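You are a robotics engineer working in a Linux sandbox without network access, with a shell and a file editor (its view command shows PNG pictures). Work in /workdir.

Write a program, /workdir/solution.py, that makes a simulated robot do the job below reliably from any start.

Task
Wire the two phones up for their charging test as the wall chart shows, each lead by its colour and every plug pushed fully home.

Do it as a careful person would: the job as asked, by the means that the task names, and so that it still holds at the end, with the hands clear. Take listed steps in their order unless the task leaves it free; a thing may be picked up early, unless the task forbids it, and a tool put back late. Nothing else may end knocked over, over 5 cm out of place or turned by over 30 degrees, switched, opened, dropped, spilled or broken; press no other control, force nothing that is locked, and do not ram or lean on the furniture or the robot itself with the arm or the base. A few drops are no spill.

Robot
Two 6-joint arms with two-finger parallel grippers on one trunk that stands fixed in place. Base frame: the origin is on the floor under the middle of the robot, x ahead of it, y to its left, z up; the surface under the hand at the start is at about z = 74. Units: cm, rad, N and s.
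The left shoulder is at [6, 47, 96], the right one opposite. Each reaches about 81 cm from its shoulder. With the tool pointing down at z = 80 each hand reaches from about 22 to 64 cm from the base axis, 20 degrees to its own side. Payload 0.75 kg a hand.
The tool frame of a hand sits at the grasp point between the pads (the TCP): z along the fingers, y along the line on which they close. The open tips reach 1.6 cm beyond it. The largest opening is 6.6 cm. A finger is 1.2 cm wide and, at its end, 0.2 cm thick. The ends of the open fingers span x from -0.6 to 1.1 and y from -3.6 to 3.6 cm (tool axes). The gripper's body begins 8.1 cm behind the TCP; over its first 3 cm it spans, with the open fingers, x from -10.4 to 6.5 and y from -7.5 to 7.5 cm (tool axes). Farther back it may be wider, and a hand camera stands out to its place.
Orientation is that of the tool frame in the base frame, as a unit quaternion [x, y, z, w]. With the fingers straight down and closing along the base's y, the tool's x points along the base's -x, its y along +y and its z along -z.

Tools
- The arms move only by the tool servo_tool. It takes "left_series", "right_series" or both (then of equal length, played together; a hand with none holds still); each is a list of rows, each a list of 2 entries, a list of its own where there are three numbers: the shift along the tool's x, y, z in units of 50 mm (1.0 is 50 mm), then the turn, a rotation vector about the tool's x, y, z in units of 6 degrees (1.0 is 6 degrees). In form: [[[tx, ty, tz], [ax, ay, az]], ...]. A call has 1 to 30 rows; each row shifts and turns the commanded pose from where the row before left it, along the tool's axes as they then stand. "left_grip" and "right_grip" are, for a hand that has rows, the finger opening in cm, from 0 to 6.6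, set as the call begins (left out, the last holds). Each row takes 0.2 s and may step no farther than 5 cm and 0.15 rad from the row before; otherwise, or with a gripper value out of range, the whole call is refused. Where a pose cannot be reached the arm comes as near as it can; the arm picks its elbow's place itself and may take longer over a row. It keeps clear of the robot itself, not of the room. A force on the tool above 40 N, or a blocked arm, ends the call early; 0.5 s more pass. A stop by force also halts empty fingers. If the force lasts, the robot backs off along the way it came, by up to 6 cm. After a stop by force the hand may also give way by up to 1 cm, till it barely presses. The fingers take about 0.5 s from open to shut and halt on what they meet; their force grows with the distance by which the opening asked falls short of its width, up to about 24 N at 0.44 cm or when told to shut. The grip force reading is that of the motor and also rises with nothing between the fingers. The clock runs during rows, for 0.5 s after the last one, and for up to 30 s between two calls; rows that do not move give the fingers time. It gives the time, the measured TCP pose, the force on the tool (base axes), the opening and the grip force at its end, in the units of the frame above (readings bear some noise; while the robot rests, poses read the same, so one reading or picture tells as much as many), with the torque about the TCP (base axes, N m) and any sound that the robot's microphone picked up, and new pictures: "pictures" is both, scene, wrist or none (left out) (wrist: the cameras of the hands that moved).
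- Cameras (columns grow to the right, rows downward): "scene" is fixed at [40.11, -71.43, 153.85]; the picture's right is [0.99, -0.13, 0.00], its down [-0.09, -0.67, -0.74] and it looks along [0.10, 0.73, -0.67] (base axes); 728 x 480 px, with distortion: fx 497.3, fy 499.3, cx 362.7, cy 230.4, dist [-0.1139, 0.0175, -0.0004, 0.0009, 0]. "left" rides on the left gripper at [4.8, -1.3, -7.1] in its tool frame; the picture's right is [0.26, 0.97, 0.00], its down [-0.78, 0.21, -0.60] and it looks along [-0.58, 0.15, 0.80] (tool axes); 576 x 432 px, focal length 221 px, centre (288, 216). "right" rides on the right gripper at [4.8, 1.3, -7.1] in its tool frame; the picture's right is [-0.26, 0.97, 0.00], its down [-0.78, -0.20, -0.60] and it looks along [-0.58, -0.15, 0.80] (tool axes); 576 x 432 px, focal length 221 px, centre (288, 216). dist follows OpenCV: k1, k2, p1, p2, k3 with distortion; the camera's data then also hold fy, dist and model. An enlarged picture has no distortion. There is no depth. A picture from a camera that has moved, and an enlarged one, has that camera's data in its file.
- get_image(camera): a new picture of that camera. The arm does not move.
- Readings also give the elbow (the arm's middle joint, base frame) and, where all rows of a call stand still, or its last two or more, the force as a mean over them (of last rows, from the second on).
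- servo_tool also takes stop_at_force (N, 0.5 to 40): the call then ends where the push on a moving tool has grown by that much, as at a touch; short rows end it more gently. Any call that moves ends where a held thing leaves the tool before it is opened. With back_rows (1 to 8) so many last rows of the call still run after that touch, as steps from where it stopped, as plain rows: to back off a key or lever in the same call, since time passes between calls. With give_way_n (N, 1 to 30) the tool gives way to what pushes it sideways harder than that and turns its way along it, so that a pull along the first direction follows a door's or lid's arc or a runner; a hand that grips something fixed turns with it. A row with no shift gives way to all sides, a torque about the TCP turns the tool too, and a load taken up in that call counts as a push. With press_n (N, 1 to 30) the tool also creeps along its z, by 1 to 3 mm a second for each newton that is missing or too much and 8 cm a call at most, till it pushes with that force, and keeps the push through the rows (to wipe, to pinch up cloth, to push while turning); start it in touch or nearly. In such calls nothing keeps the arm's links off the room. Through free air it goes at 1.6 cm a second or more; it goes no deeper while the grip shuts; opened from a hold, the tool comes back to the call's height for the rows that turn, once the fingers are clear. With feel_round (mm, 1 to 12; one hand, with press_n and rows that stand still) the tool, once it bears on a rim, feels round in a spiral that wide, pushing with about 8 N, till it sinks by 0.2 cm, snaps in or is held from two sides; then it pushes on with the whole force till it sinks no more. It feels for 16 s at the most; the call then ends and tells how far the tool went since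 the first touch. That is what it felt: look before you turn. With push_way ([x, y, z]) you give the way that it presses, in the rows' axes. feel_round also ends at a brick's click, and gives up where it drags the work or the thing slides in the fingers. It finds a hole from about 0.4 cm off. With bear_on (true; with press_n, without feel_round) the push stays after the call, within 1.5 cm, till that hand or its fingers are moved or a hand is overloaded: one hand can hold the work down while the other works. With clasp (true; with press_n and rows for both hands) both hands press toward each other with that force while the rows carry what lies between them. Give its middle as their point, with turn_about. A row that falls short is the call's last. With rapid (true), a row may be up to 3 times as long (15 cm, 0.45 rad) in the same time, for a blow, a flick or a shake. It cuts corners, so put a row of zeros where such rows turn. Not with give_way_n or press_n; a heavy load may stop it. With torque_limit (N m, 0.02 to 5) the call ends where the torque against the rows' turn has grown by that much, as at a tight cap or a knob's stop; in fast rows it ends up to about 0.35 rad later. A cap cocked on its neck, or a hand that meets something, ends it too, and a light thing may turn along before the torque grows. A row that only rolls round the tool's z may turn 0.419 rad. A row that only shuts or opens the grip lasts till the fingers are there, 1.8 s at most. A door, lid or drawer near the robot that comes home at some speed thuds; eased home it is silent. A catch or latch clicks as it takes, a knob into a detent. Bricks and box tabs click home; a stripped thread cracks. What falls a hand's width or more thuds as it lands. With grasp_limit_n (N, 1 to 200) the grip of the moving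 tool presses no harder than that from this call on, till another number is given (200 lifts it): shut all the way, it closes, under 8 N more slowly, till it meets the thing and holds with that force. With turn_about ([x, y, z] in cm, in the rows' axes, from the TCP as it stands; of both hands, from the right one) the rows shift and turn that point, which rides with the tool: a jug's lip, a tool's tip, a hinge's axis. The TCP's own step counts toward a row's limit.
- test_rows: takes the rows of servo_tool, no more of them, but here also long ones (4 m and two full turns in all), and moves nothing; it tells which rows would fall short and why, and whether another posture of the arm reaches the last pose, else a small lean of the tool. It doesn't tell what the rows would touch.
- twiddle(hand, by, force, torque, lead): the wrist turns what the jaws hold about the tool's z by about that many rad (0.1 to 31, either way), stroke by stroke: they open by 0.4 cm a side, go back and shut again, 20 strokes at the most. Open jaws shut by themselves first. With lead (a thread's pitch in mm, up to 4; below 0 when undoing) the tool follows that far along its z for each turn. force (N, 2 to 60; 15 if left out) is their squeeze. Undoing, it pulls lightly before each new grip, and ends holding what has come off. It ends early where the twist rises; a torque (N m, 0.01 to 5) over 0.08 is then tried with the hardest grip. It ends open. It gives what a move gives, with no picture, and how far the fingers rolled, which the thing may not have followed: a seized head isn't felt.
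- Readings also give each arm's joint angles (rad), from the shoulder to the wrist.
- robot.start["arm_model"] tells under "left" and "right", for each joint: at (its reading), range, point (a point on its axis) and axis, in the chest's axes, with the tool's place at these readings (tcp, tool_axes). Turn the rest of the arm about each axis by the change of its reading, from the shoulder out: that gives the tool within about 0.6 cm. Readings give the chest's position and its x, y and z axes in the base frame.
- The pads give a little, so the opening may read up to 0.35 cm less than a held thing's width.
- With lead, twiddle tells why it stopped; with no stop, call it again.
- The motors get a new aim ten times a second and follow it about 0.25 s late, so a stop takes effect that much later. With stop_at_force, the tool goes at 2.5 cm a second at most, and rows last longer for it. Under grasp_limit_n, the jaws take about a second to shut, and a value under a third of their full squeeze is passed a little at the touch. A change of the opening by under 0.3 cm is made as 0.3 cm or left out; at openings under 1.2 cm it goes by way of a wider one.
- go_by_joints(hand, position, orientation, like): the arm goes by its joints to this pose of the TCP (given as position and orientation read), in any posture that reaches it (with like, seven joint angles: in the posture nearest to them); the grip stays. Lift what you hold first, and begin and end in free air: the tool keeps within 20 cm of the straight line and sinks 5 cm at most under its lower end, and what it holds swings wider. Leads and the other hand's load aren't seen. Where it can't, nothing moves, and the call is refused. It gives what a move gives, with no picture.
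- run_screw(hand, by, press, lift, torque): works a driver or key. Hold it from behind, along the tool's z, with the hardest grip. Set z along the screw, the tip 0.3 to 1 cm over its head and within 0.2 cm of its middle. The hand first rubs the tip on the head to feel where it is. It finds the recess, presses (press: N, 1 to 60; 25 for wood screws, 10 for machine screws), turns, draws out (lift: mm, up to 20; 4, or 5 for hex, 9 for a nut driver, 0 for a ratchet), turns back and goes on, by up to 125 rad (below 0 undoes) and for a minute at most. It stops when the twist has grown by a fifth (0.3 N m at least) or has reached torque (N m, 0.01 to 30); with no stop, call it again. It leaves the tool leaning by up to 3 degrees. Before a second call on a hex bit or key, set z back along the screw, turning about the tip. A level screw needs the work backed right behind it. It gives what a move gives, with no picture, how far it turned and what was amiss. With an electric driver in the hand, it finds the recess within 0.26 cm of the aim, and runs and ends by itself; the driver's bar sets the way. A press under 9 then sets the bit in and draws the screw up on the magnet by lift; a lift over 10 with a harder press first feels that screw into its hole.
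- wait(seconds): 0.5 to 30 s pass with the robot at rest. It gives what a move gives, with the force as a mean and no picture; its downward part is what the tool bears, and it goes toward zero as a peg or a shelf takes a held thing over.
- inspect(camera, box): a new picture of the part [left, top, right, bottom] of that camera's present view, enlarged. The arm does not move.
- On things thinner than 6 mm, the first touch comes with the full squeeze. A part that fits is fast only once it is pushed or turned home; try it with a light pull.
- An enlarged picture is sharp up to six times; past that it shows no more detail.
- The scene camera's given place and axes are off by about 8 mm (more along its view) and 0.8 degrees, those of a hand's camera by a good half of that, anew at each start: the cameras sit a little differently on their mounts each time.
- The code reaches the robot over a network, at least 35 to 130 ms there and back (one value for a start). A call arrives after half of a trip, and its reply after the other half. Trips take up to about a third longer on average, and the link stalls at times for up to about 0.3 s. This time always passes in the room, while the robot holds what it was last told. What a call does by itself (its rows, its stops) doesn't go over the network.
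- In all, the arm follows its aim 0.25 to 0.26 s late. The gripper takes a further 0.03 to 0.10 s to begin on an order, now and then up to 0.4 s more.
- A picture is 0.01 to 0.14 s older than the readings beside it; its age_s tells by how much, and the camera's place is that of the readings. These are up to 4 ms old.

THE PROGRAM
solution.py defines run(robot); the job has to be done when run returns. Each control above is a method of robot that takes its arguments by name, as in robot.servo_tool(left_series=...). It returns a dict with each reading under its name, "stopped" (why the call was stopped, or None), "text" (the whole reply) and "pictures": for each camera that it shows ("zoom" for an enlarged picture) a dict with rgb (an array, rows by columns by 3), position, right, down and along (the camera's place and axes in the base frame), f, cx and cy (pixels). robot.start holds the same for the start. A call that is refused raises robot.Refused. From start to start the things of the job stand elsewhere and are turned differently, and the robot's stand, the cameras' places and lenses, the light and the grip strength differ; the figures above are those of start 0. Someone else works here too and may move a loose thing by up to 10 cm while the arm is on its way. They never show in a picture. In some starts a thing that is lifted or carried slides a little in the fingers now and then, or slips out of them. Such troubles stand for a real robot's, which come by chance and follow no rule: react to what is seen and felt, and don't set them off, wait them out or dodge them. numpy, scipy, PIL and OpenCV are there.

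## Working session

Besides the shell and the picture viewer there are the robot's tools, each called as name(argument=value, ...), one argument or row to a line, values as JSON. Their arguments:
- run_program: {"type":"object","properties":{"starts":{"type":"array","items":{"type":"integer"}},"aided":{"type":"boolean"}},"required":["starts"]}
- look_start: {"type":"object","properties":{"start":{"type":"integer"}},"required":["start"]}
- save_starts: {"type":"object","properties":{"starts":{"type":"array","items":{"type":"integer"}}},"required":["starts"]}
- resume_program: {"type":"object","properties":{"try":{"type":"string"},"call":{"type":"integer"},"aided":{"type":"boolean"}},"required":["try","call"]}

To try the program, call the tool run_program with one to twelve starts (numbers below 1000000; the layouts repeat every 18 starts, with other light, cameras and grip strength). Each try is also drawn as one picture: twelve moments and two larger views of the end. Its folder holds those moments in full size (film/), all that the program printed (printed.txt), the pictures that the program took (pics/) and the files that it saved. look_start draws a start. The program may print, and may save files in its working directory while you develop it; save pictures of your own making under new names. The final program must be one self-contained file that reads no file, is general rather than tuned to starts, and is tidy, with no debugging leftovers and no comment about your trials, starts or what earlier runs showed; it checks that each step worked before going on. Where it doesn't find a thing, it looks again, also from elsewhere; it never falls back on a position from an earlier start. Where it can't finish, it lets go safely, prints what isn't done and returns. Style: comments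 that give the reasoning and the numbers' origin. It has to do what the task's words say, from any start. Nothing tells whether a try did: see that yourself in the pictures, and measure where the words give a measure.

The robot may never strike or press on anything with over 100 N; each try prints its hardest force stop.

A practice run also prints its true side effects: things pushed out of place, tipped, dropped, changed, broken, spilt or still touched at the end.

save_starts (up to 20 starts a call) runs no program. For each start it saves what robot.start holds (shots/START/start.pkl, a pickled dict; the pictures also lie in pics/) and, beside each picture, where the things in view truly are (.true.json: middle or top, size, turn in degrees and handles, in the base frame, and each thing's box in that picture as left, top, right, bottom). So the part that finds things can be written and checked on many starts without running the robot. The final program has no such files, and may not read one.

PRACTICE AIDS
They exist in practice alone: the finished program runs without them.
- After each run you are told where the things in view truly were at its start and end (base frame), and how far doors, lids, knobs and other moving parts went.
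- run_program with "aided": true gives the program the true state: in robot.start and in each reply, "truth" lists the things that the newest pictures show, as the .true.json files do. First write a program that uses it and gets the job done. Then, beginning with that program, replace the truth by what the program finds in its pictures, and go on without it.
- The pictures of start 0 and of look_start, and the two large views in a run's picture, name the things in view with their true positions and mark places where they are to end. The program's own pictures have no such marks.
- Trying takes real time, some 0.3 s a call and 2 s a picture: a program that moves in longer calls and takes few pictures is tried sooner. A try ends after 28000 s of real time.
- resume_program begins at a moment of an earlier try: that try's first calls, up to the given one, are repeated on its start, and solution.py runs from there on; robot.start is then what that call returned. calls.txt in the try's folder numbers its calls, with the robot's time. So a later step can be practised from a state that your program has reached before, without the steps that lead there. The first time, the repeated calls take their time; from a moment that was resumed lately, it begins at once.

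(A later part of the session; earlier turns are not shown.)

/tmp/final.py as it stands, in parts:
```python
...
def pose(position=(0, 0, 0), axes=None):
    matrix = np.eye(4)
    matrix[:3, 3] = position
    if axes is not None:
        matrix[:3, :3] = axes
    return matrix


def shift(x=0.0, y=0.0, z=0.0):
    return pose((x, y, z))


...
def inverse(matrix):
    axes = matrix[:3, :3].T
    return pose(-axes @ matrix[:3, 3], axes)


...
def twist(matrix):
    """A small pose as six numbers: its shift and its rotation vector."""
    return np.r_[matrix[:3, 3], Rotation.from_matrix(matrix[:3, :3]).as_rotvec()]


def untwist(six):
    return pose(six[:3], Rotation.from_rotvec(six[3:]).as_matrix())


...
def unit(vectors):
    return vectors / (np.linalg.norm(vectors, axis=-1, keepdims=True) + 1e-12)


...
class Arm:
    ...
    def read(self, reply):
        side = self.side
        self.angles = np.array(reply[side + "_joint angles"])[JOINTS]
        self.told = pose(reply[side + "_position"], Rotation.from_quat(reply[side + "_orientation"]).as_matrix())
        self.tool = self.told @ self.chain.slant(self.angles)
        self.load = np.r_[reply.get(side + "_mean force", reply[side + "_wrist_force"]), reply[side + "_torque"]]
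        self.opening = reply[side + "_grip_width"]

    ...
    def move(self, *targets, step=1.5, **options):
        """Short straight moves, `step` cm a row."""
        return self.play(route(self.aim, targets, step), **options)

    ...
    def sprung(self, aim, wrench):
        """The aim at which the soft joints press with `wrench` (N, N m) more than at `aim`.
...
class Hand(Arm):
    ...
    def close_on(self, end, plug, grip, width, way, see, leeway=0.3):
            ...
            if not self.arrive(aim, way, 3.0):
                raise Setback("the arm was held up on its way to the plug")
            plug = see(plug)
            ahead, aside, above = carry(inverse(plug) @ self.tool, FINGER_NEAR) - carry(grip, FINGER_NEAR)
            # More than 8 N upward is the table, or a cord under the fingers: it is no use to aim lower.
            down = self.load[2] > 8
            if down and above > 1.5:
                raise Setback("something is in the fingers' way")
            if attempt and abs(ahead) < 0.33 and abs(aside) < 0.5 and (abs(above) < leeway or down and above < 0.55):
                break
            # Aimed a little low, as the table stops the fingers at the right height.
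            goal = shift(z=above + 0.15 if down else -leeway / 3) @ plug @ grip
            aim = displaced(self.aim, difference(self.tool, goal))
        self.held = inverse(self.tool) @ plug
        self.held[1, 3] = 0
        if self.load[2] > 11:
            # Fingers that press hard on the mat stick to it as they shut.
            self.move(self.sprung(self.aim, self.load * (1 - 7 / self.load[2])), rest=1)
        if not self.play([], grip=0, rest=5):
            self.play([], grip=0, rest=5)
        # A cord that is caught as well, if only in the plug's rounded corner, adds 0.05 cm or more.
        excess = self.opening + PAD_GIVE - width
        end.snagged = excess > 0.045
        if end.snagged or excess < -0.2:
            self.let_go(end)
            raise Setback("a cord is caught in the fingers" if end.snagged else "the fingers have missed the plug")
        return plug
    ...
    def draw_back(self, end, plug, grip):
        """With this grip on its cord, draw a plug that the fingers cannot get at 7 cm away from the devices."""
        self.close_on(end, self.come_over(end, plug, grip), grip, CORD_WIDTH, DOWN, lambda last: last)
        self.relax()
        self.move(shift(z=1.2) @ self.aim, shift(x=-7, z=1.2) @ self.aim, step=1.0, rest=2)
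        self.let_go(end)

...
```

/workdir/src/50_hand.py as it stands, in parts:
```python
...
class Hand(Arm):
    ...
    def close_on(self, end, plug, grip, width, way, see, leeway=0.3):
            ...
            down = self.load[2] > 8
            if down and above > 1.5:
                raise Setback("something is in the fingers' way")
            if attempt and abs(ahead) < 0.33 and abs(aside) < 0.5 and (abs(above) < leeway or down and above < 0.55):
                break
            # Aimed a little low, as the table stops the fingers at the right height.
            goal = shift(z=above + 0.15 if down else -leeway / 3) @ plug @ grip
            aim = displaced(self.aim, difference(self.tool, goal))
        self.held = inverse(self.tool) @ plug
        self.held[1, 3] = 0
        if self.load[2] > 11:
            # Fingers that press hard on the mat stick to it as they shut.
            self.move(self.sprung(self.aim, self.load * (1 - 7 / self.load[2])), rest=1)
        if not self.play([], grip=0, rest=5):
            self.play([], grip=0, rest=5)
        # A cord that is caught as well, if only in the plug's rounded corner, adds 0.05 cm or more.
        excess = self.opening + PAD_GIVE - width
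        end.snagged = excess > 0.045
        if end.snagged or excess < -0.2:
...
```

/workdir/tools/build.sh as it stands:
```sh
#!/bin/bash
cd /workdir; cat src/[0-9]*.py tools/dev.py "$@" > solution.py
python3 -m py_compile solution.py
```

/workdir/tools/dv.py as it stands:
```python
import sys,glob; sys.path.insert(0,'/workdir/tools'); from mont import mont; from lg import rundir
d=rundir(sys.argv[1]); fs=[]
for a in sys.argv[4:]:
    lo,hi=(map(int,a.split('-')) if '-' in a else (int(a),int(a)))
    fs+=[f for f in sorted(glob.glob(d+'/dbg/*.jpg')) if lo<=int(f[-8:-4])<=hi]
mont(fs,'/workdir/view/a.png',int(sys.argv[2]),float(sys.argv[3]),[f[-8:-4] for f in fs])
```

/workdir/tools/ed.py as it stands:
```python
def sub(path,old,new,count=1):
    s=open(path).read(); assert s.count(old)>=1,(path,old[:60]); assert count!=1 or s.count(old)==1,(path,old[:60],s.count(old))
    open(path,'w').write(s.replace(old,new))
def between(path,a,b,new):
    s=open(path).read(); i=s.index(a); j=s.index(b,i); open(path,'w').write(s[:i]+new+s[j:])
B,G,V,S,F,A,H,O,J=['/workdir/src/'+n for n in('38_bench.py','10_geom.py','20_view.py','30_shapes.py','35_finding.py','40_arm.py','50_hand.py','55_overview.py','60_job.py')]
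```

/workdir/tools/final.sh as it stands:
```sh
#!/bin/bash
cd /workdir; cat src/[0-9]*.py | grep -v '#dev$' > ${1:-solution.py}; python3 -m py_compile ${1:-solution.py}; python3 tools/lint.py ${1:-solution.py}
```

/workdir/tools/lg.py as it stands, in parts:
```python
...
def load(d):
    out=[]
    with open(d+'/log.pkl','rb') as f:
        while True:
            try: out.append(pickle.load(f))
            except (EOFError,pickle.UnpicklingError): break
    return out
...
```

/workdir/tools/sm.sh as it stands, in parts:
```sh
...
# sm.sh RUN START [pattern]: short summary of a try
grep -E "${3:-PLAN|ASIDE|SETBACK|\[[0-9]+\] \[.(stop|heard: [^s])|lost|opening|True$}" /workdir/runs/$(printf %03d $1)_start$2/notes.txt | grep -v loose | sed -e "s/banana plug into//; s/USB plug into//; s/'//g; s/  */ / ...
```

```bash
cd /workdir && cat > /tmp/e.py <<'EOF'
exec(open('tools/ed.py').read())
sub(H,'''abs(ahead) < 0.33 and abs(aside) < 0.5 and''','''abs(ahead) < 0.33 and abs(aside) < 0.7 and''')
sub(H,'''            # Aimed a little low, as the table stops the fingers at the right height.
            goal = shift(z=above + 0.15 if down else -leeway / 3) @ plug @ grip
''','''            goal = shift(z=above + 0.15 if down else 0) @ plug @ grip
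''')
sub(H,'''        if self.load[2] > 11:
            # Fingers that press hard on the mat stick to it as they shut.
            self.move(self.sprung(self.aim, self.load * (1 - 7 / self.load[2])), rest=1)
''','''        if self.load[2] > 9:
            # Fingers that press hard on the mat stick to it as they shut.
            self.move(self.sprung(self.aim, self.load * (1 - 6 / self.load[2])), rest=1)
''')
sub(H,'''        """With this grip on its cord, draw a plug that the fingers cannot get at 7 cm away from the devices."""
''','''        """With this grip on its cord, draw a plug that the fingers cannot get at backward, and off the devices."""
''')
sub(H,'''        self.move(shift(z=1.2) @ self.aim, shift(x=-7, z=1.2) @ self.aim, step=1.0, rest=2)
''','''        lifted = shift(z=1.2) @ self.aim
        self.move(lifted, pose(-6 * unit(plug[:3, 0] + (0.4, 0, 0))) @ lifted, step=1.0, rest=2)
''')
EOF
python3 /tmp/e.py && bash tools/build.sh && bash tools/final.sh /tmp/final.py; sed -n '/^9[0-9] L/,/^136 /p' runs/033_start10/notes.txt | grep -v loose | cut -c1-200 | sed -e "s/banana plug into//; s/USB plug into//; s/'//g; s/  */ /g"; echo; sed -n '/^50[0-9] L/,/^54[0-9] /p' runs/033_start10/notes.txt | grep -v loose | cut -c1-200 | sed -e "s/banana plug into//; s/USB plug into//; s/'//g; s/  */ /g"
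```

```text
undefined set()
unused [] []
attrs never read set()
self-attrs undefined set()
long []

501 L OPTIONS [(black, supply, 0)]
501 L PLAN black supply MINUS 0.95 left 52 0 0.95
503 L plug [40.13 13.75 74.38] [ 2.9 -0.6 47.6] off [ 0.12 0.07 -0.17] 0.98 90
505 L plug [40.21 13.91 74.39] [ 4.1 -1.6 47.5] off [0.09 0.15 0.01] 0.73 66
505 L take [0.07 0.09 2.73] [0.09 0.12 2.66] [-1.1 2. 0.5] [-1.69 3.73 1.93]
507 L plug [40.09 13.65 74.57] [ 0.2 -0.1 47.3] off [-0.12 -0.26 0.18] 0.93 74
507 L take [ 0.45 -0.03 0.26] [ 0.41 -0.05 0.37] [ 2.9 -3.4 0.3] [-5.88 7.44 10.93]
509 L plug [39.74 14.13 74.57] [-0.2 0.1 55. ] off [-0.35 0.48 -0. ] 0.93 76
509 L take [ 0.01 -0.28 0.16] [-0.01 -0.54 0.18] [ 0.6 -0.4 -7.5] [-5.5 7.93 8.73]
513 L held change [0.39 0.29 0.14] [ 0.4 -2.5 -0.6] 0.48 20 0.99
517 L SETBACK black supply MINUS the plug cannot be made out in the fingers
520 - spot supply [55.77 8.13 73.97] [-0.1 -0.5 8.2] 0.95 154
520 - spot meter [ 53.48 -10.89 73.54] [-0.8 0.3 -1.3] 0.99 111
523 - spot holder [ 56.95 -33.7 73.9 ] [ 1.1 1.1 -7.6] 0.83 119
527 L OPTIONS [(black, supply, 0)]
527 L PLAN black supply MINUS 0.95 left 52 0 0.95
529 L plug [39.14 17.11 74.34] [ 3. 0. 54.8] off [ 0.14 0.1 -0.21] 0.93 86
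531 L plug [39.17 17.16 74.41] [ 4.1 -1. 54.5] off [0.03 0.04 0.07] 0.77 69
531 L take [0.31 0.16 2.52] [0.33 0.19 2.45] [-0.5 2. 0.6] [-2.24 4.54 1.71]
533 L plug [39.09 16.92 74.54] [ 0.2 -0.1 54.6] off [-0.07 -0.24 0.13] 0.94 76
533 L take [ 0.26 -0.07 0.3 ] [ 0.23 -0.09 0.39] [ 2.6 -2.8 0.2] [-4.78 6.36 9.53]
537 L held change [ 0.16 -0.01 0.18] [ 1.9 -1.5 -0.6] 0.97 34 0.99
539 L tip [-5.88 0. 6.34] [ 0. 1.4 -0. ] (1.0, 70)
543 L tip [-2.52 0.27 -0.44] [1.8 0.3 0.7] (0.98, 53)
```

```bash
cd /workdir && awk '$1>=100 && $1<=150' runs/033_start10/notes.txt | grep -v loose | cut -c1-200 | sed -e "s/banana plug into//; s/USB plug into//; s/'//g; s/  */ /g"; python3 tools/dv.py 33.10 3 0.75 507 509 513 537
```

```text
105 R OPTIONS [(blue, holder, 4), (white, meter, 0), (white, holder, 10)]
105 R PLAN white wide meter OUT A 0.32 right 76 0 0.64
107 R plug [ 46.53 -32.17 74.66] [ 0.3 0.1 22.3] off [-0.17 -0.11 0.18] 1.0 99
109 R plug [ 46.54 -32.21 74.71] [ 0.2 -0.3 22.3] off [ 0. -0.04 0.05] 0.89 86
109 R take [0.37 0.07 2.63] [0.36 0.04 2.64] [ 0.6 -0.4 -0.5] [0.7 0.48 1.74]
111 R plug [ 46.53 -32.21 74.73] [ 0.4 -0.9 22.4] off [-0.01 0. 0.01] 0.97 89
111 R take [-0.45 0.08 -0.04] [-0.44 0.1 -0.08] [-0.3 1.5 0.5] [-6.72 -3.6 9.98]
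113 R plug [ 46.55 -32.21 74.74] [ 0.2 -1. 22.4] off [0.02 0. 0.01] 0.95 88
113 R take [-0.04 -0.05 -0.02] [-0.03 -0.05 -0.04] [ 0.2 0.6 -0. ] [-6.65 -3.44 8.25]
117 R held change [-0.21 0.01 0.07] [ 0.5 -1.2 0.7] 0.99 83 1.59
119 R tip [-5.8 -0.42 7.01] [-0.6 0.3 0.8] (1.0, 70)
122 L hold touch [ 0.26 -0.3 0.15] [-3.32 2.77 4.25] 3.2
125 L hold [ 0.45 -0.21 0.1 ] [ 0.44 -0.39 20.58]
133 L SETBACK white wide meter OUT A the plug has slid too far in the fingers
136 - spot meter [ 53.45 -10.55 73.88] [ 0.1 -0.3 -0.5] 0.92 179
136 - spot holder [ 56.94 -33.55 73.93] [ 0.9 1.1 -8.8] 0.79 170
139 - spot supply [55.78 8.14 73.97] [-0.1 -0.5 8.2] 0.91 161
148 R OPTIONS [(blue, holder, 5), (white, meter, 0), (white, holder, 10)]
```

View /workdir/view/a.png

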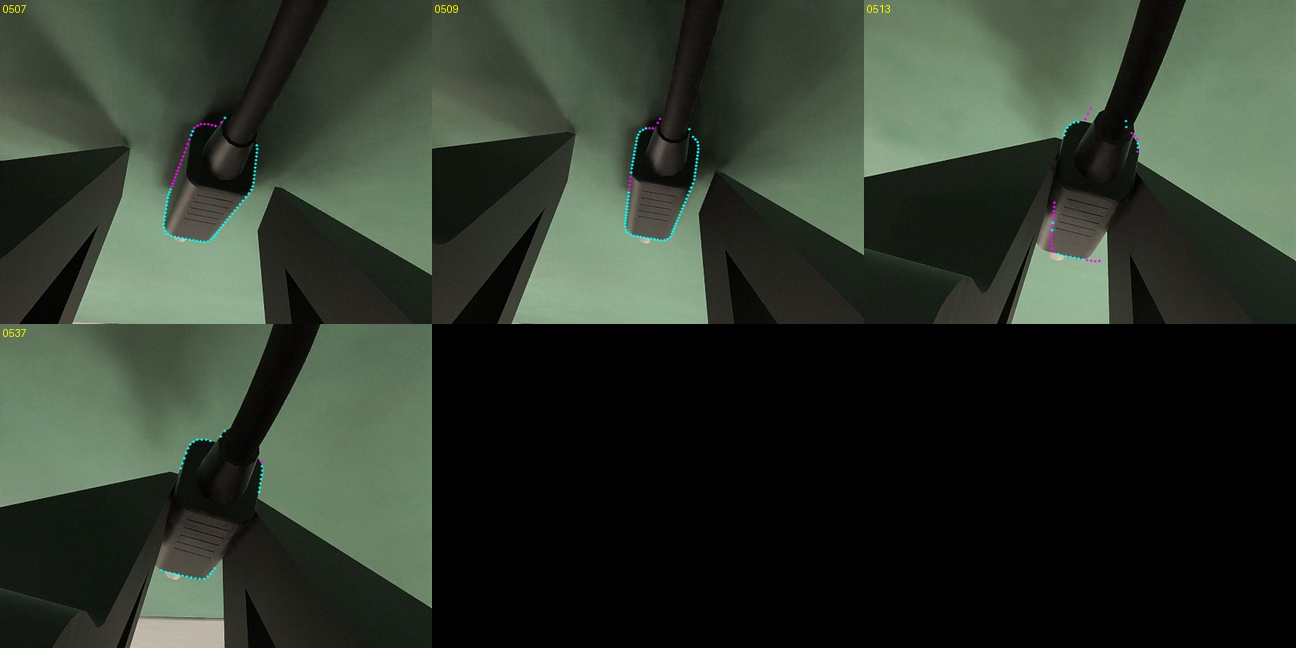

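```bash
cd /workdir && cat src/10_geom.py
```

```text
import cv2
import numpy as np
from scipy.ndimage import gaussian_filter1d
from scipy.optimize import least_squares
from scipy.spatial import ConvexHull
from scipy.spatial.transform import Rotation

# ---------------------------------------------------------------------------
# Poses: 4 x 4 matrices, lengths in cm.
# ---------------------------------------------------------------------------


def pose(position=(0, 0, 0), axes=None):
    matrix = np.eye(4)
    matrix[:3, 3] = position
    if axes is not None:
        matrix[:3, :3] = axes
    return matrix


def shift(x=0.0, y=0.0, z=0.0):
    return pose((x, y, z))


def turn(axis, degrees):
    return pose(axes=Rotation.from_euler(axis, degrees, degrees=True).as_matrix())


def inverse(matrix):
    axes = matrix[:3, :3].T
    return pose(-axes @ matrix[:3, 3], axes)


def carry(matrix, points):
    return np.asarray(points, float) @ matrix[:3, :3].T + matrix[:3, 3]


def carry_all(matrices, points):
    """A list of points as each of many poses carries it."""
    return points @ np.swapaxes(matrices[..., :3, :3], -1, -2) + matrices[..., None, :3, 3]


def twist(matrix):
    """A small pose as six numbers: its shift and its rotation vector."""
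    return np.r_[matrix[:3, 3], Rotation.from_matrix(matrix[:3, :3]).as_rotvec()]


def untwist(six):
    return pose(six[:3], Rotation.from_rotvec(six[3:]).as_matrix())


def heading(matrix):
    """Direction of a frame's x axis seen from above, in degrees."""
    return float(np.degrees(np.arctan2(matrix[1, 0], matrix[0, 0])))


def upright(x, y, z, degrees):
    return shift(x, y, z) @ turn("z", degrees)


def turned(where, step, count, axis="z", about=(0, 0, 0)):
    """A pose, and then the same turned about one of its axes by up to `count` steps (degrees) to either side."""
    return [where @ pose(about) @ turn(axis, k * step) @ pose(np.negative(about))
            for k in sorted(range(-count, count + 1), key=abs)]


def nearest(points, others):
    """For each point, how far off the nearest of the others is, seen from above."""
    return np.linalg.norm(points[..., None, :2] - others[:, :2], axis=-1).min(-1)


def hand_axes(pitch):
    """Tool axes with the fingers pointing along +x, `pitch` degrees downward."""
    return turn("y", 90.0 + pitch)


def unit(vectors):
    return vectors / (np.linalg.norm(vectors, axis=-1, keepdims=True) + 1e-12)


def spots(xs, ys, zs):
    """All points with one of these x, one of these y and one of these z."""
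    return np.stack(np.meshgrid(xs, ys, zs), -1).reshape(-1, 3).astype(float)


def spread(cm, degrees):
    """Standard deviations of a pose along and about its own axes."""
    return np.r_[np.broadcast_to(cm, 3), np.radians(np.broadcast_to(degrees, 3))]
```

```bash
cd /workdir && cat > /tmp/e.py <<'EOF'
exec(open('tools/ed.py').read())
sub(H,'''        self.held = inverse(self.tool) @ plug
        self.held[1, 3] = 0
''','''        # The pads will centre the plug and turn it square to them.
        self.held = inverse(grip) @ untwist(twist(grip @ inverse(self.tool) @ plug) * (1, 0, 1, 0, 1, 0))
''')
EOF
python3 /tmp/e.py; cat tools/off.py tools/mk2.py; cat tools/dev.py; grep SEATED runs/032_start2/notes.txt | cut -c1-160; python3 tools/seat.py 032.2
```

```text
"""offline: exec the solution + dev helpers"""
import sys,glob; sys.path.insert(0,'/workdir/tools')
exec(''.join(open(f).read() for f in sorted(glob.glob('/workdir/src/[0-9]*.py'))+['/workdir/tools/dev.py']))
from lg import load,getpic; from mont import mont
class FakeRobot:
    def __init__(s,start): s.start=start

def states(r):
    f=open(f'/workdir/runs/{r}/states.pkl','rb'); ST={}
    try:
        while True:
            n,*st=pickle.load(f); ST[n]=st
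    except EOFError: pass
    return ST
"""mk2.py RUN...: offline sets of held / lying plug views with the truth (in the calibrated frame)"""
exec(open('/workdir/tools/off.py').read())
import re,os
NAMES={'meter':('charge meter',7),'supply':('bench supply',9.8),'holder':('phone holder',7.6)}
SH={'banana':BANANA,'wide':WIDE,'small':SMALL}
for r in sys.argv[1:]:
    L=load('runs/'+r); ST=states(r); notes={}
    for l in open(f'runs/{r}/notes.txt'):
        if l[0].isdigit(): notes.setdefault(int(l.split()[0]),[]).append(l)
    tr={}; fix=None; cur=None; items=[]; chain=0
    for n,name,kw,d in L:
        for t in d.get('truth') or []: tr[t['name']]=t
        for l in notes.get(n-1,[]):
            m=re.search(r'(PLAN|ASIDE) (\w+) (\w+).*into (\w+) (MINUS|PLUS|OUT A|OUT B|white phone|blue phone)',l)
            if m: cur=m.groups()[1:]
            if 'CALIBRATED' in l and n in ST:
                a=np.array([ST[n][2][i][0][:2,3] for i in range(3)]); b=np.array([(upright(*tr[NAMES[k][0]]['centre'][:2],74,tr[NAMES[k][0]]['yaw']+90)@shift(-NAMES[k][1]))[:2,3] for k in('supply','meter','holder')])
                A,Bm=a-a.mean(0),b-b.mean(0); ang=np.degrees(np.arctan2(np.sum(Bm[:,0]*A[:,1]-Bm[:,1]*A[:,0]),np.sum(A*Bm)))
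                fix=shift(*a.mean(0),0.1)@turn('z',ang)@shift(*-b.mean(0))
        if name not in('inspect','get_image') or cur is None or n not in ST or kw['camera']=='scene': continue
        k=int(kw['camera']=='right'); h0,h1=ST[n-1][0][k],ST[n][0][k]; txt=''.join(notes.get(n,[]))
        if 'SEATED' in txt: cur=None; continue
        kind=None
        if ' plug [' in txt: kind='lying'
        elif h0['held'] is not None: kind=('socket' if np.allclose(h0['held'],h1['held']) and 'held change' not in txt else 'follow') if ' tip ' in txt or 'shifted' in txt else 'find'
        if not kind: continue
        sh=SH[cur[1]]; pic=list(d['pictures'].values())[0]
        if kind=='lying':
            v=[float(x) for x in re.findall(r'-?\d+\.\d*',txt.split(' plug ')[1])[:9]]; P=untwist(np.r_[v[:3],np.radians(v[3:6])]); ref=P
        else: P=None; ref=h0['tool']@h0['held']
        mid=(sh.tip-sh.length-.9)/2; T=None
        ts=[t for t in d.get('truth') or [] if t['name'].startswith(cur[0]+' '+cur[1])]
        if ts:
            t=min(ts,key=lambda t:np.linalg.norm(carry(fix,t['centre'])-carry(ref,(mid,0,0))))
            T=fix@upright(*t['centre'],t['yaw']+90)@turn('y',90-t['tilt'])@shift(-mid)
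        items.append(dict(n=n,kind=kind,end=cur,pic=pic,tool=h0['tool'],mount=h0['mount'],opening=h0['opening'],held0=h0['held'],held1=h1['held'],true=T,fit=P,off=v[6:9] if kind=='lying' else None,
             device=ST[n][2][['supply','meter','holder'].index(cur[2])][0],txt=txt))
    pickle.dump(items,open(f'sets/{r}.pkl','wb')); print(r,len(items))

# ---- dev only ----
import pickle, sys
np.set_printoptions(precision=2, suppress=True, linewidth=170)
class Log:
    def __init__(self,robot):
        global ROBOT; ROBOT=self
        self.r=robot; self.start=robot.start; self.Refused=robot.Refused
        self.f=open('log.pkl','wb'); self.n=0; self.truth={}
        self._put('start',{},robot.start)
    def _put(self,name,kw,rep):
        d={k:v for k,v in rep.items() if k!='pictures'}
        if rep.get('truth'): self.truth=rep['truth']
        d['pictures']={c:{a:(b if a!='rgb' else cv2.imencode('.png',b)[1]) for a,b in p.items()} for c,p in (rep.get('pictures') or {}).items()}
        for p in (rep.get('pictures') or {}).values(): p['call']=self.n
        pickle.dump((self.n,name,kw,d),self.f); self.f.flush()
    def __getattr__(self,name):
        def call(**kw):
            dump_state(self.n)
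            rep=getattr(self.r,name)(**kw); self.n+=1; self._put(name,kw,rep)
            odd=[l for l in rep.get('text','').split('\n') if l and not l.startswith(('left_','right_','chest','clock','left joints','right joints')) and 'times; it has' not in l and name=='servo_tool']
            odd=[l[:110] for l in odd if not l.startswith('stops so far')]
            if odd and LOGF: print(f'   [{self.n}]',odd,file=LOGF,flush=True)
            return rep
        return call
_vinit=View.__init__
def _vi(self,picture,*a):
    _vinit(self,picture,*a); self.call=picture.get('call',-1)
View.__init__=_vi
def draw(view,outline,where,im=None):
    im=view.rgb.astype('u1').copy() if im is None else im
    if not len(outline.points): return im
    px,nr=normals_in(view,carry(where,outline.points),outline.tangents@where[:3,:3].T)
    ok=view.inside(px)
    if not ok.any(): return im
    off,found=find_edges(view,px[ok],nr[ok],outline.weights[ok],2.5)
    for u,o,f in zip(px[ok],off,found):
        cv2.circle(im,(int(u[0]*16),int(u[1]*16)),18,(0,255,255) if f and abs(o)<1.2 else (255,0,255),-1,cv2.LINE_AA,4)
    return im
_fit=fit_outline
DRAWN={}
def fit_outline(view,outline_of,*a,**k):
    f=_fit(view,outline_of,*a,**k); f.dbg=([view],outline_of); return f
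def keep(f,tag=''):
    views,outline_of=f.dbg
    for v in views:
        im=DRAWN[v.call]=draw(v,outline_of(v,f.pose),f.pose,DRAWN.get(v.call)); 
        import os; os.makedirs('dbg',exist_ok=True); cv2.imwrite(f'dbg/{v.call:04d}.jpg',im[...,::-1],[1,92])
def six(T):
    t=twist(T); return f'{t[:3]} {np.degrees(t[3:]).round(1)}'
def resumed(robot,run):
    """dev: make a resumed robot.start look like a full start"""
    import glob
    first=pickle.load(open(glob.glob(f'/workdir/runs/{run:03d}_*')[0]+'/log.pkl','rb'))[3]
    for p in first['pictures'].values(): p['rgb']=cv2.imdecode(p['rgb'],1)
    now=dict(robot.start); robot=Log(robot); robot.start=first
    arms={h:Arm(robot,h) for h in('left','right')}
    for h,a in arms.items(): a.calibrate(first['pictures'][h]); a.read(now); a.aim=a.tool
    return robot,arms
LOGF=None; ROBOT=None
def note(arm,*a):
    global LOGF
    LOGF=LOGF or open('notes.txt','w')
    print(ROBOT.n if ROBOT else 0,arm.side[0].upper() if arm else '-',*[round(x,2) if isinstance(x,float) else x for x in a],file=LOGF,flush=True)
def finish(robot):
    robot.get_image(camera='scene')

JOB=None; STATEF=None
_jinit=Job.__init__
def _ji(self,robot):
    global JOB
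    _jinit(self,robot); JOB=self
Job.__init__=_ji
def dump_state(n,path='states.pkl'):
    global STATEF
    if JOB is None: return
    STATEF=STATEF or open(path,'wb')
    pickle.dump((n,[dict({k:v for k,v in h.__dict__.items() if k not in('robot','chain','reply','twin','devices')},offsets=h.chain.offsets) for h in JOB.hands],
        [(e.home,e.roll,e.hand and e.hand.side,e.pitch,e.moves,e.snagged) for e in JOB.ends],[(d.pose,d.sure) for d in JOB.devices]),STATEF); STATEF.flush()
def set_state(job,st):
    hs,es,ds=st
    for h,s in zip(job.hands,hs): h.__dict__.update(s); h.chain.offsets=s['offsets']
    for e,o in zip(job.ends,es): e.home,e.roll,side,e.pitch,e.moves,e.snagged=o; e.hand=side and job.hands[side=='right']
    for d,o in zip(job.devices,ds): d.pose,d.sure=o
    job.calibrated=True
def note_sightings(job,sightings):
    pickle.dump([(h.side,d.name,*r) for h,d,*r in sightings],open('sightings.pkl','wb'))
def resume_job(robot,run,call):
    import glob
    d=glob.glob(f'/workdir/runs/{run}')[0]
    first=pickle.load(open(d+'/log.pkl','rb'))[3]
    for p in first['pictures'].values(): p['rgb']=cv2.imdecode(p['rgb'],1)
    now=dict(robot.start); robot=Log(robot); robot.start=first
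    job=Job(robot); f=open(d+'/states.pkl','rb')
    while True:
        n,*st=pickle.load(f)
        if n==call: break
    set_state(job,st)
    for h in job.hands: h.read(now)
    return robot,job
def tr(robot,*keys):
    return [(t['name'][:11],t['centre'],t.get('yaw'),t.get('tilt')) for t in robot.truth if any(k in t['name'] for k in keys) and 'lead' not in t['name']]
573 L SEATED red banana plug into meter PLUS [ 0.01 -0.01 -0.  ] [-0.8 -0.1  0. ] 0.93 53 (0.99, 134)
577 L SEATED black banana plug into meter MINUS [ 0.01  0.01 -0.01] [ 0.5 -0.8 -1.4] 0.91 50 (0.96, 107)
581 L SEATED red banana plug into supply PLUS [ 0.11 -0.01 -0.01] [ 0.8 -0.5 -0.3] 0.87 47 (1.0, 90)
585 L SEATED black banana plug into supply MINUS [ 0.18 -0.01  0.01] [2.5 0.4 2.5] 0.49 31 (0.96, 92)
589 L SEATED black banana plug into supply MINUS [-0.18 -0.01  0.04] [-6.3  2.8  0.7] 0.58 35 (0.98, 100)
594 R SEATED blue small USB plug into holder blue phone [0.02 0.03 0.01] [ 0.2 -0.7 -1.7] 1.0 57 (1.0, 59)
598 R SEATED white small USB plug into holder white phone [ 0.01 -0.01  0.  ] [-0.5  1.7  0.1] 1.0 57 (0.9, 54)
602 R SEATED blue wide USB plug into meter OUT B [0.02 0.   0.03] [ 0.4 -3.4  0.6] 1.0 90 (0.99, 80)
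606 R SEATED white wide USB plug into meter OUT A [-0.05  0.01  0.08] [ 0.3 -3.2  0.6] 1.0 91 (1.0, 109)
== 032.2
blue meter (86,-0.25,0,-2) (97,0.05,0,-1) (405,0.05,0,1)
heard  (87,snap) (140,snap) (196,snap) (310,snap) (408,snap) (479,snap) (517,snap) (562,snap)
white meter (139,-0.25,0,-2) (150,0.05,0,-1) (508,0.05,0,1)
black supply (203,-0.01,0,1) (328,-0.05,7,7) (330,-0.07,7,9) (332,-0.17,7,7) (334,-0.07,5,8) (336,-0.17,6,4) (342,-0.12,1,0) (367,-0.15,0,8) (371,-0.15,-1,6) (373,-0.22,-1,1) (375,-0.19,-5,4) (379,-0.19,-1,1)
red supply (317,-0.04,0,0) (342,0.05,0,0)
black meter (407,-0.25,0,-1) (418,0.05,0,0)
blue holder (486,-0.13,-1,-2) (508,-0.13,-2,0)
white holder (525,-0.05,0,-2)
red meter (561,-0.25,1,-1) (572,0.05,0,0)
```

```bash
cd /workdir && cat src/20_view.py src/30_shapes.py
```

```text
# ---------------------------------------------------------------------------
# Pictures, and fitting a known shape to their edges.
# ---------------------------------------------------------------------------

# Weights on (r, g, b) whose sum is higher inside an outline than outside it.
DARKER = (-0.33, -0.34, -0.33)
BRIGHTER = (0.33, 0.34, 0.33)
LESS_GREEN = (0.0, -1.0, 0.0)
MORE_RED = (1.0, 0.0, 0.0)
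REDDER = (0.8, -0.8, 0.0)
BLUER = (-0.7, -0.2, 0.9)
MORE_BLUE = (0.0, 0.0, 1.0)
YELLOWER = (0.6, 0.2, -0.8)


class View:
    """A picture from a hand camera, with the poses of camera and tool."""

    def __init__(self, picture, tool, mount, opening):
        self.rgb = np.asarray(picture["rgb"], np.float32)
        self.f = picture["f"]
        # The given centre counts from the picture's corner, arrays from a pixel's middle.
        self.centre = np.array([picture["cx"], picture["cy"]]) - 0.5
        self.size = np.array(self.rgb.shape[1::-1])
        self.tool = tool
        self.camera = tool @ mount
        self.eye = self.camera[:3, 3]
        self.opening = opening

    def pixels(self, points):
        local = (np.asarray(points, float) - self.eye) @ self.camera[:3, :3]
        return self.centre + self.f * local[..., :2] / np.maximum(local[..., 2:], 0.1)

    def rays(self, pixels):
        flat = (np.asarray(pixels, float) - self.centre) / self.f
        return np.concatenate([flat, np.ones_like(flat[..., :1])], -1) @ self.camera[:3, :3].T

    def inside(self, pixels, margin=3):
        return np.all((pixels > margin) & (pixels < self.size - 1 - margin), axis=-1)

    def behind(self, points, solid, where, margin=0.0):
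        """Which points does a convex solid (its face planes, posed at `where`) hide?"""
        back = inverse(where)
        start = solid[:, :3] @ carry(back, self.eye) + solid[:, 3] - margin
        slope = carry(back, points) @ solid[:, :3].T + solid[:, 3] - margin - start
        with np.errstate(divide="ignore", invalid="ignore"):
            crossing = -start / slope
        enter = np.where(slope < 0, crossing, 0.0).max(-1)
        leave = np.where(slope > 0, crossing, 1.0).min(-1)
        return enter < np.minimum(leave, 1.0)

    def behind_fingers(self, points, margin=0.08):
        hidden = np.zeros(len(points), bool)
        for side in (-1, 1):
            where = self.tool @ shift(y=side * self.opening / 2)
            for solid in FINGER_SOLIDS[side]:
                hidden |= self.behind(points, solid, where, margin)
        return hidden

    def over_fingers(self, points, margin=0.08):
        """Which points show in the picture where a finger is, before it or behind it?"""
        return self.behind_fingers(self.eye + 40.0 * unit(points - self.eye), margin)


class Outline:
    """Points on a thing's edges, in its own frame.

    Each has the edge's direction (the inside lies to its left, as the camera
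    sees it), colour weights that tell inside from outside, and a part name.
    """

    def __init__(self, points, tangents, weights, part):
        self.points = np.asarray(points, float).reshape(-1, 3)
        self.tangents = np.broadcast_to(tangents, self.points.shape)
        self.weights = np.broadcast_to(weights, self.points.shape)
        self.parts = np.broadcast_to(part, len(self.points))

    def __add__(self, other):
        return Outline(*(np.concatenate([a, b]) for a, b in zip(self.columns(), other.columns())))

    def __getitem__(self, chosen):
        return Outline(*(column[chosen] for column in self.columns()))

    def columns(self):
        return self.points, self.tangents, self.weights, self.parts


def line(start, end, count, weights, part, span=(0.06, 0.94)):
    start, end = np.array(start, float), np.array(end, float)
    along = np.linspace(*span, count)[:, None]
    return Outline(start + along * (end - start), unit(end - start), weights, part)


def rectangle(y, z, width, height, counts, weights, part):
    """A rectangle about (y, z) on a front, which is the plane x = 0 seen from -x."""
    corners = [(0, y + a * width / 2, z + b * height / 2) for a, b in ((1, -1), (-1, -1), (-1, 1), (1, 1))]
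    sides = [line(corners[k], corners[(k + 1) % 4], counts[k % 2], weights, part, (0.12, 0.88))
             for k in range(4)]
    return sum(sides[1:], sides[0])


def circle(y, z, radius, count, weights, part):
    angle = np.arange(count) * 2 * np.pi / count
    zero = np.zeros(count)
    return Outline(np.c_[zero, y - radius * np.cos(angle), z + radius * np.sin(angle)],
                   np.c_[zero, np.sin(angle), np.cos(angle)], weights, part)


def normals_in(view, points, tangents):
    """Pixels of edge points, and the direction in the picture that leads outside."""
    pixels = view.pixels(points)
    along = unit(view.pixels(points + 0.01 * tangents) - pixels)
    return pixels, np.stack([-along[..., 1], along[..., 0]], -1)


def sample(image, pixels):
    """Values of an image at a 2-D array of pixel places."""
    return cv2.remap(image, np.asarray(pixels, np.float32), None, cv2.INTER_LINEAR,
                     borderMode=cv2.BORDER_REPLICATE)


def find_edges(view, pixels, normals, weights, reach, any_colour=False):
    """Along each normal, the offset of the likeliest edge, and whether there is one.

    With `any_colour`, a step of any other kind than the expected one also counts, though less.
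    """
    offsets = np.arange(-reach - 3, reach + 3.01, 0.5)
    across = pixels[:, None] + offsets[None, :, None] * normals[:, None]
    sideways = normals[:, None, ::-1] * (1, -1)
    profile = sum(sample(view.rgb, across + k * sideways) for k in (-1.5, -0.5, 0.5, 1.5)) / 4
    slopes = gaussian_filter1d(profile, 2.2, axis=1, order=1, mode="nearest")
    slope = np.einsum("nsk,nk->ns", slopes, weights)
    if any_colour:
        slope = np.minimum(slope, -0.6 * np.linalg.norm(slopes, axis=2))
    # Scaled so that a sharp step gives its height as a share of the local brightness.
    level = gaussian_filter1d(profile.max(2), 5, axis=1, mode="nearest").mean(1, keepdims=True)
    step = -6.5 * slope / (level + 15)
    peak = np.zeros(step.shape, bool)
    peak[:, 4:-4] = (step[:, 4:-4] >= step[:, 3:-5]) & (step[:, 4:-4] > step[:, 5:-3])
    peak &= step > 0.09
    merit = np.where(peak, np.sqrt(np.abs(step)) * np.exp(-0.5 * (offsets / reach) ** 2), 0)
    best = np.clip(merit.argmax(1), 1, len(offsets) - 2)
    before, top, after = (step[np.arange(len(best)), best + k] for k in (-1, 0, 1))
    fraction = np.clip(0.5 * (before - after) / (before - 2 * top + after - 1e-9), -1, 1)
    return offsets[best] + 0.5 * fraction, merit.max(1) > 0


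class Fit:
    """A fitted pose, with the count and the share of the edge points that agree with it."""

    def __init__(self, where, agree):
        self.pose = where
        self.count = int(agree.sum())
        self.share = self.count / max(1, len(agree))


def slide_outline(view, outline_of, guesses, reach, step, depths=(0,), any_colour=False):
    """The pose near one of the `guesses` whose outline best meets the picture's edges, by trying all.

    Each is shifted across the line of sight by up to `reach` in steps of
    `step`, and along it by each of `depths` (all cm). The likeliest guess comes first.
    """
    steps = np.arange(-round(reach / step), round(reach / step) + 1) * step
    best, found, image = -np.inf, guesses[0], None
    for rank, guess in enumerate(guesses):
        outline = outline_of(view, guess)
        outline = outline[view.inside(view.pixels(carry(guess, outline.points)), -60)]
        if len(outline.points) < 5:
            continue
        outline = outline[::1 + len(outline.points) // 100]
        points = carry(guess, outline.points)
        if image is None:
            sight = points.mean(0) - view.eye
            right = unit(np.cross(sight, (0.01, 0, 1)))
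            shifts = spots(steps, steps, depths) @ np.array([right, np.cross(unit(sight), right), unit(sight)])
            width = max(1.5, step * view.f / np.linalg.norm(sight))
            image = cv2.GaussianBlur(view.rgb, (0, 0), width / 2)
        normals = normals_in(view, points, outline.tangents @ guess[:3, :3].T)[1]
        pixels = view.pixels(points + shifts[:, None])
        inner, outer = sample(image, pixels - width * normals), sample(image, pixels + width * normals)
        contrast = np.sum((inner - outer) * outline.weights, 2)
        if any_colour:
            contrast = np.maximum(contrast, 0.6 * np.linalg.norm(inner - outer, axis=2))
        contrast /= np.maximum(inner, outer).max(2) + 15
        score = np.mean(np.clip(contrast, -0.25, 0.25) * view.inside(pixels), axis=1)
        # Where the picture leaves it open, as along parallel edges, the first guess should stand.
        score -= 0.007 * np.linalg.norm(shifts, axis=1) / reach + 0.001 * rank
        if score.max() > best:
            best, found = score.max(), pose(shifts[score.argmax()]) @ guess
    return found


def fit_outline(view, outline_of, guess, deviation, reach, any_colour=False, start=None):
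    """Move a thing from `start`, or else from `guess`, till its outline lies on the picture's edges.

    outline_of(view, pose) gives the edge points that can be seen. `deviation`
    says how well the guess is trusted; `reach` (cm) is how far from the
    outline edges are sought at first. It then shrinks to about two pixels.
    """
    where = guess if start is None else start
    for stage in (1.0, 0.6, 0.35, 0.2, 0.1, 0.0):
        outline = outline_of(view, where)
        outline = outline[view.inside(view.pixels(carry(where, outline.points)))]
        if not len(outline.points):
            return Fit(guess, np.array([], bool))
        points = carry(where, outline.points)
        pixels, normals = normals_in(view, points, outline.tangents @ where[:3, :3].T)
        span = max(2.5, stage * reach * view.f / np.median(np.linalg.norm(points - view.eye, axis=1)))
        offsets, found = find_edges(view, pixels, normals, outline.weights, span, any_colour)
        targets = pixels + offsets[:, None] * normals
        for _ in range(4):
            misses = np.sum((targets - view.pixels(carry(where, outline.points))) * normals, 1)
            rates = miss_rates(view, where, outline.points, normals)
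            # Cauchy weights drop stray edges. Neighbouring points err alike,
            # so each counts as if it were good to a pixel or so only.
            scale = max(0.6, span / 4)
            trust = found / (1 + (misses / scale) ** 2) / (2 * scale) ** 2
            information = np.diag(deviation ** -2.0) + (rates.T * trust) @ rates
            pull = rates.T @ (trust * misses) - twist(inverse(guess) @ where) / deviation ** 2
            where = where @ untwist(np.linalg.solve(information, pull))
    return Fit(where, found & (np.abs(misses) < 1.2))


def best_fit(view, outline_of, starts, deviation, reach, any_colour=False):
    """The best of the fits from several poses, the likeliest first. One that is plainly right ends the search."""
    best = None
    for start in starts:
        fit = fit_outline(view, outline_of, start, deviation, reach, any_colour)
        if best is None or fit.share > best.share + 0.04:
            best = fit
        if best.share > 0.9:
            break
    return best


def miss_rates(view, where, points, normals):
    """How fast each point moves along its normal (px) as the thing shifts and turns."""
    local = inverse(view.camera) @ where
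    seen = carry(local, points)
    depth = np.maximum(seen[:, 2:], 0.1)
    gradient = np.c_[normals, -np.sum(normals * seen[:, :2], 1, keepdims=True) / depth] * view.f / depth
    gradient = gradient @ local[:3, :3]
    return np.c_[gradient, np.cross(points, gradient)]


# ---------------------------------------------------------------------------
# The shapes of the fingers, plugs and devices. The sizes were measured by
# fitting these same shapes to enlarged pictures from several sides.
# ---------------------------------------------------------------------------

TABLE = 74.0
CORD_WIDTH = 0.4
CORD_LENGTH = 37.0  # between the plugs' sleeves

# A finger in tool axes, y counted outward from the pad. Its end is an edge
# along x; from there it widens and leans outward up to a round knuckle.
FINGER_NEAR, FINGER_FAR = (0.78, 0.0, 1.6), (-0.19, -0.01, 1.59)
FINGER_OUTER, FINGER_BACK, FINGER_SIDE = (0.78, 0.23, 1.6), (-2.66, 0.69, -5.21), (1.82, 2.43, -3.51)
FINGER_BLADE = [FINGER_NEAR, FINGER_FAR, FINGER_OUTER, (-0.19, 0.23, 1.59), FINGER_BACK, FINGER_SIDE,
                (2.12, 0.65, -3.41), (-2.66, 2.6, -5.21)]
FINGER_KNUCKLE = [(x, y, z) for y in (0.78, 2.55) for x, z in
                  [(-2.7, -8.0), (-2.7, -5.3), *((1.6 + 1.23 * np.sin(angle), 1.23 * np.cos(angle) - 5.17)
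                                                 for angle in np.linspace(0, np.pi, 9))]]


def hull(corners):
    """The face planes of a convex solid."""
    return np.unique(ConvexHull(corners).equations.round(6), axis=0)


def box_solid(low, high):
    return np.c_[np.vstack([np.eye(3), -np.eye(3)]), np.r_[np.negative(high), low]]


FINGER_SOLIDS = {side: [hull(np.multiply(corners, (1, side, 1))) for corners in (FINGER_BLADE, FINGER_KNUCKLE)]
                 for side in (-1, 1)}


def finger_outline(opening):
    """The straight edges of both fingers near their ends, in tool axes."""
    pieces = []
    for side in (-1, 1):
        for start, end, count, span in ((FINGER_OUTER, FINGER_SIDE, 14, (0.04, 0.6)),
                                        (FINGER_FAR, FINGER_NEAR, 6, (0.2, 0.8)),
                                        (FINGER_BACK, FINGER_FAR, 18, (0.35, 0.96))):
            start, end = (np.multiply(np.add(p, (0, opening / 2, 0)), (1, side, 1)) for p in (start, end))
            piece = line(start, end, count, DARKER, "finger", span)
            piece.tangents = piece.tangents * -side
            pieces.append(piece)
    return sum(pieces[1:], pieces[0])


def rounded_section(x, width, height, radius):
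    angles = (np.repeat(np.arange(4), 4) + np.tile(np.linspace(0, 1, 4), 4)) * np.pi / 2
    corners = np.repeat([(1, 1), (-1, 1), (-1, -1), (1, -1)], 4, axis=0)
    middle = corners * (width / 2 - radius, height / 2 - radius)
    return np.c_[np.full(16, x), middle + radius * np.c_[np.cos(angles), np.sin(angles)]]


class PlugShape:
    """A plug: a rounded body, a metal tip before it and a sleeve on the cord behind.

    Its frame lies in the middle of the shoulder, which meets the device when
    the plug is home; x points to the tip and y along the body's width.
    """

    SLEEVE = 0.9
    BEVEL = 0.04

    def __init__(self, name, length, width, height, radius, tip, tip_width, tip_height):
        self.name, self.length, self.width, self.height, self.tip = name, length, width, height, tip
        self.round = tip_width == tip_height
        edge = self.BEVEL
        body = [rounded_section(x, width - 2 * less, height - 2 * less, radius - less)
                for x, less in ((0, edge), (-edge, 0), (edge - length, 0), (-length, edge))]
        metal = [rounded_section(x, tip_width - less, tip_height - less,
                                 0.499 * (tip_width - less) if self.round else 0.01)
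                 for x, less in ((0, 0), (tip - 0.2, 0), (tip, 0.45 * tip_height))]
        sleeve = [rounded_section(x, size, size, 0.499 * size)
                  for x, size in ((-length, 0.73), (-length - self.SLEEVE, 0.53))]
        self.corners = {"body": np.vstack(body), "tip": np.vstack(metal), "sleeve": np.vstack(sleeve)}
        self.solids = {part: hull(corners) for part, corners in self.corners.items()}
        # Between the top and the back. It is bevelled, and so it serves to find the plug but not to measure it.
        flat = width / 2 - radius
        self.rim = line((-length, -flat, height / 2), (-length, flat, height / 2), 14, 0.0, "rim")
        self.box = spots((-length - self.SLEEVE, tip), (-width / 2, width / 2), (-height / 2, height / 2))

    def outline(self, view, where, weights):
        """The silhouette of body and sleeve. The metal mirrors its surroundings and is left out."""
        pieces = []
        for part in ("body", "sleeve"):
            corners = self.corners[part]
            pixels = view.pixels(carry(where, corners))
            ring = cv2.convexHull(pixels.astype(np.float32), returnPoints=False)[::-1, 0]
            if len(ring) < 3:
                continue
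            # Points evenly spaced round the silhouette, as the picture shows it.
            ring = np.r_[ring, ring[0]]
            run = np.r_[0, np.cumsum(np.linalg.norm(np.diff(pixels[ring], axis=0), axis=1) + 1e-6)]
            places = np.linspace(0, run[-1], 90 if part == "body" else 36, endpoint=False)
            index = np.searchsorted(run, places, side="right") - 1
            start, end = corners[ring[index]], corners[ring[index + 1]]
            points = start + ((places - run[index]) / np.diff(run)[index])[:, None] * (end - start)
            far = view.eye + 200.0 * unit(carry(where, points) - view.eye)
            other = self.solids["sleeve" if part == "body" else "body"]
            keep = ~view.behind(far, other, where, 0.03) & ~view.behind(far, self.cord(), where)
            keep &= ~view.behind(carry(where, points), self.solids["tip"], where, -0.02)
            names = np.where(points[:, 0] > -0.1, "shoulder", part)
            pieces.append(Outline(points, unit(end - start), weights, names)[keep])
        return sum(pieces, Outline([], (1, 0, 0), weights, "body"))

    def cord(self):
        """Face planes of the first centimetre of cord behind the sleeve."""
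        back, half = self.length + self.SLEEVE, CORD_WIDTH / 2 + 0.01
        return box_solid((-back - 1.0, -half, -half), (-back, half, half))


BANANA = PlugShape("banana", 2.8, 1.1, 1.1, 0.23, 1.6, 0.4, 0.4)
WIDE = PlugShape("wide USB", 2.7, 1.7, 0.96, 0.21, 0.9, 1.2, 0.45)
SMALL = PlugShape("small USB", 2.4, 1.3, 0.81, 0.18, 0.65, 0.84, 0.27)

PLUG_WEIGHTS = {"black": LESS_GREEN, "red": REDDER, "blue": BLUER, "white": MORE_BLUE}

# A device's frame lies on the table under the middle of its front, with x
# pointing into the device and z up. Sockets are given as (y, z) on the front.
SOCKETS = {
    "supply": {"MINUS": (3.0, 4.0), "PLUS": (-3.0, 4.0)},
    "meter": {"MINUS": (7.6, 4.0), "PLUS": (3.04, 4.0), "OUT A": (-2.85, 4.0), "OUT B": (-7.6, 4.0)},
    "holder": {"white phone": (5.5, 4.0), "blue phone": (-5.5, 4.0)},
}


# Depth, half width and height of each device.
DEVICE_SIZES = {"supply": (19.6, 6.3, 15.0), "meter": (14.0, 10.0, 9.6), "holder": (15.2, 11.0, 4.7)}

DEVICE_BOXES = {name: [box_solid((0, -half, 0), (depth, half, height))]
                for name, (depth, half, height) in DEVICE_SIZES.items()}
# The supply's two knobs stand out above its sockets, and must not be touched.
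DEVICE_BOXES["supply"] += [box_solid((-1.3, y - 0.9, 6.4), (0, y + 0.9, 8.2)) for y in (-3, 3)]


# The upright strokes of the word over each socket, by their y from its middle. Close by, a finger may hide
# the socket itself, and then they alone tell where the device is sideways.
STROKES = {"MINUS": (1.40, 0.86, 0.60, 0.34, -0.09, -0.35, -0.78), "PLUS": (1.16, 0.52, -0.06, -0.49),
           "OUT A": (1.39, 0.89, 0.64, 0.20, -0.23), "OUT B": (1.41, 0.91, 0.65, 0.22, -0.21, -0.89)}


def socket_outline(name, y, z):
    outline = (rectangle(y, z, 1.33, 0.57, (8, 4), DARKER, name) if name.startswith("OUT")
               else circle(y, z, 0.75, 24, LESS_GREEN, name) + circle(y, z, 0.24, 8, DARKER, name))
    return sum((rectangle(y + stroke, z + 1.335, 0.13, 0.2, (0, 2), DARKER, "print") for stroke in STROKES[name]),
               outline)


def meter_outline():
    outline = line((0.1, 10, 0.55), (0.1, -10, 0.55), 30, MORE_RED, "case")
    outline += line((0.28, 10.1, 9), (0.28, 10.1, 1), 8, YELLOWER, "case")
    outline += line((0.28, -10.07, 1), (0.28, -10.07, 9), 8, YELLOWER, "case")
    for name, (y, z) in SOCKETS["meter"].items():
        outline += socket_outline(name, y, z)
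    for y in (4.3, -4.3):
        outline += rectangle(y, 7.34, 7.6, 1.82, (12, 4), DARKER, "display")
    return outline


def supply_outline():
    corners = [(0, 6.1, 14.8), (0, 6.1, 0.6), (0, -6.1, 0.6), (0, -6.1, 14.8)]
    outline = rectangle(0, 9.8, 10.0, 2.0, (12, 4), DARKER, "display")
    outline += rectangle(0, 12.32, 10.0, 2.2, (12, 4), DARKER, "display")
    for start, end in zip(corners, corners[1:]):
        outline += line(start, end, 20, BRIGHTER, "case")
    for name, (y, z) in SOCKETS["supply"].items():
        outline += socket_outline(name, y, z)
    return outline


def holder_outline():
    # The base is taken at the shine on its top edge: its foot is lost in its shadow.
    outline = line((0.63, 10.9, 1.32), (0.63, -10.9, 1.32), 30, BRIGHTER, "case")
    outline += line((3.4, 10.9, 1.37), (0.7, 10.9, 1.37), 6, LESS_GREEN, "case")
    outline += line((0.7, -10.9, 1.37), (3.4, -10.9, 1.37), 6, LESS_GREEN, "case")
    for (name, (y, z)), weights in zip(SOCKETS["holder"].items(), (BRIGHTER, BLUER)):
        outline += rectangle(y, z, 0.96, 0.36, (8, 4), DARKER, name)
        outline += line((0, y + 2.6, 3.41), (0, y - 2.6, 3.41), 14, weights, "case")
        screen = [(0.43, y + 3.34, 4.71), (0.43, y - 3.34, 4.71), (14.75, y - 3.34, 4.71), (14.75, y + 3.34, 4.71)]
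        for k, count in enumerate((14, 14, 8, 14)):
            outline += line(screen[k], screen[(k + 1) % 4], count, np.negative(weights), "display", (0.1, 0.9))
    return outline


DEVICE_OUTLINES = {"meter": meter_outline(), "supply": supply_outline(), "holder": holder_outline()}
```

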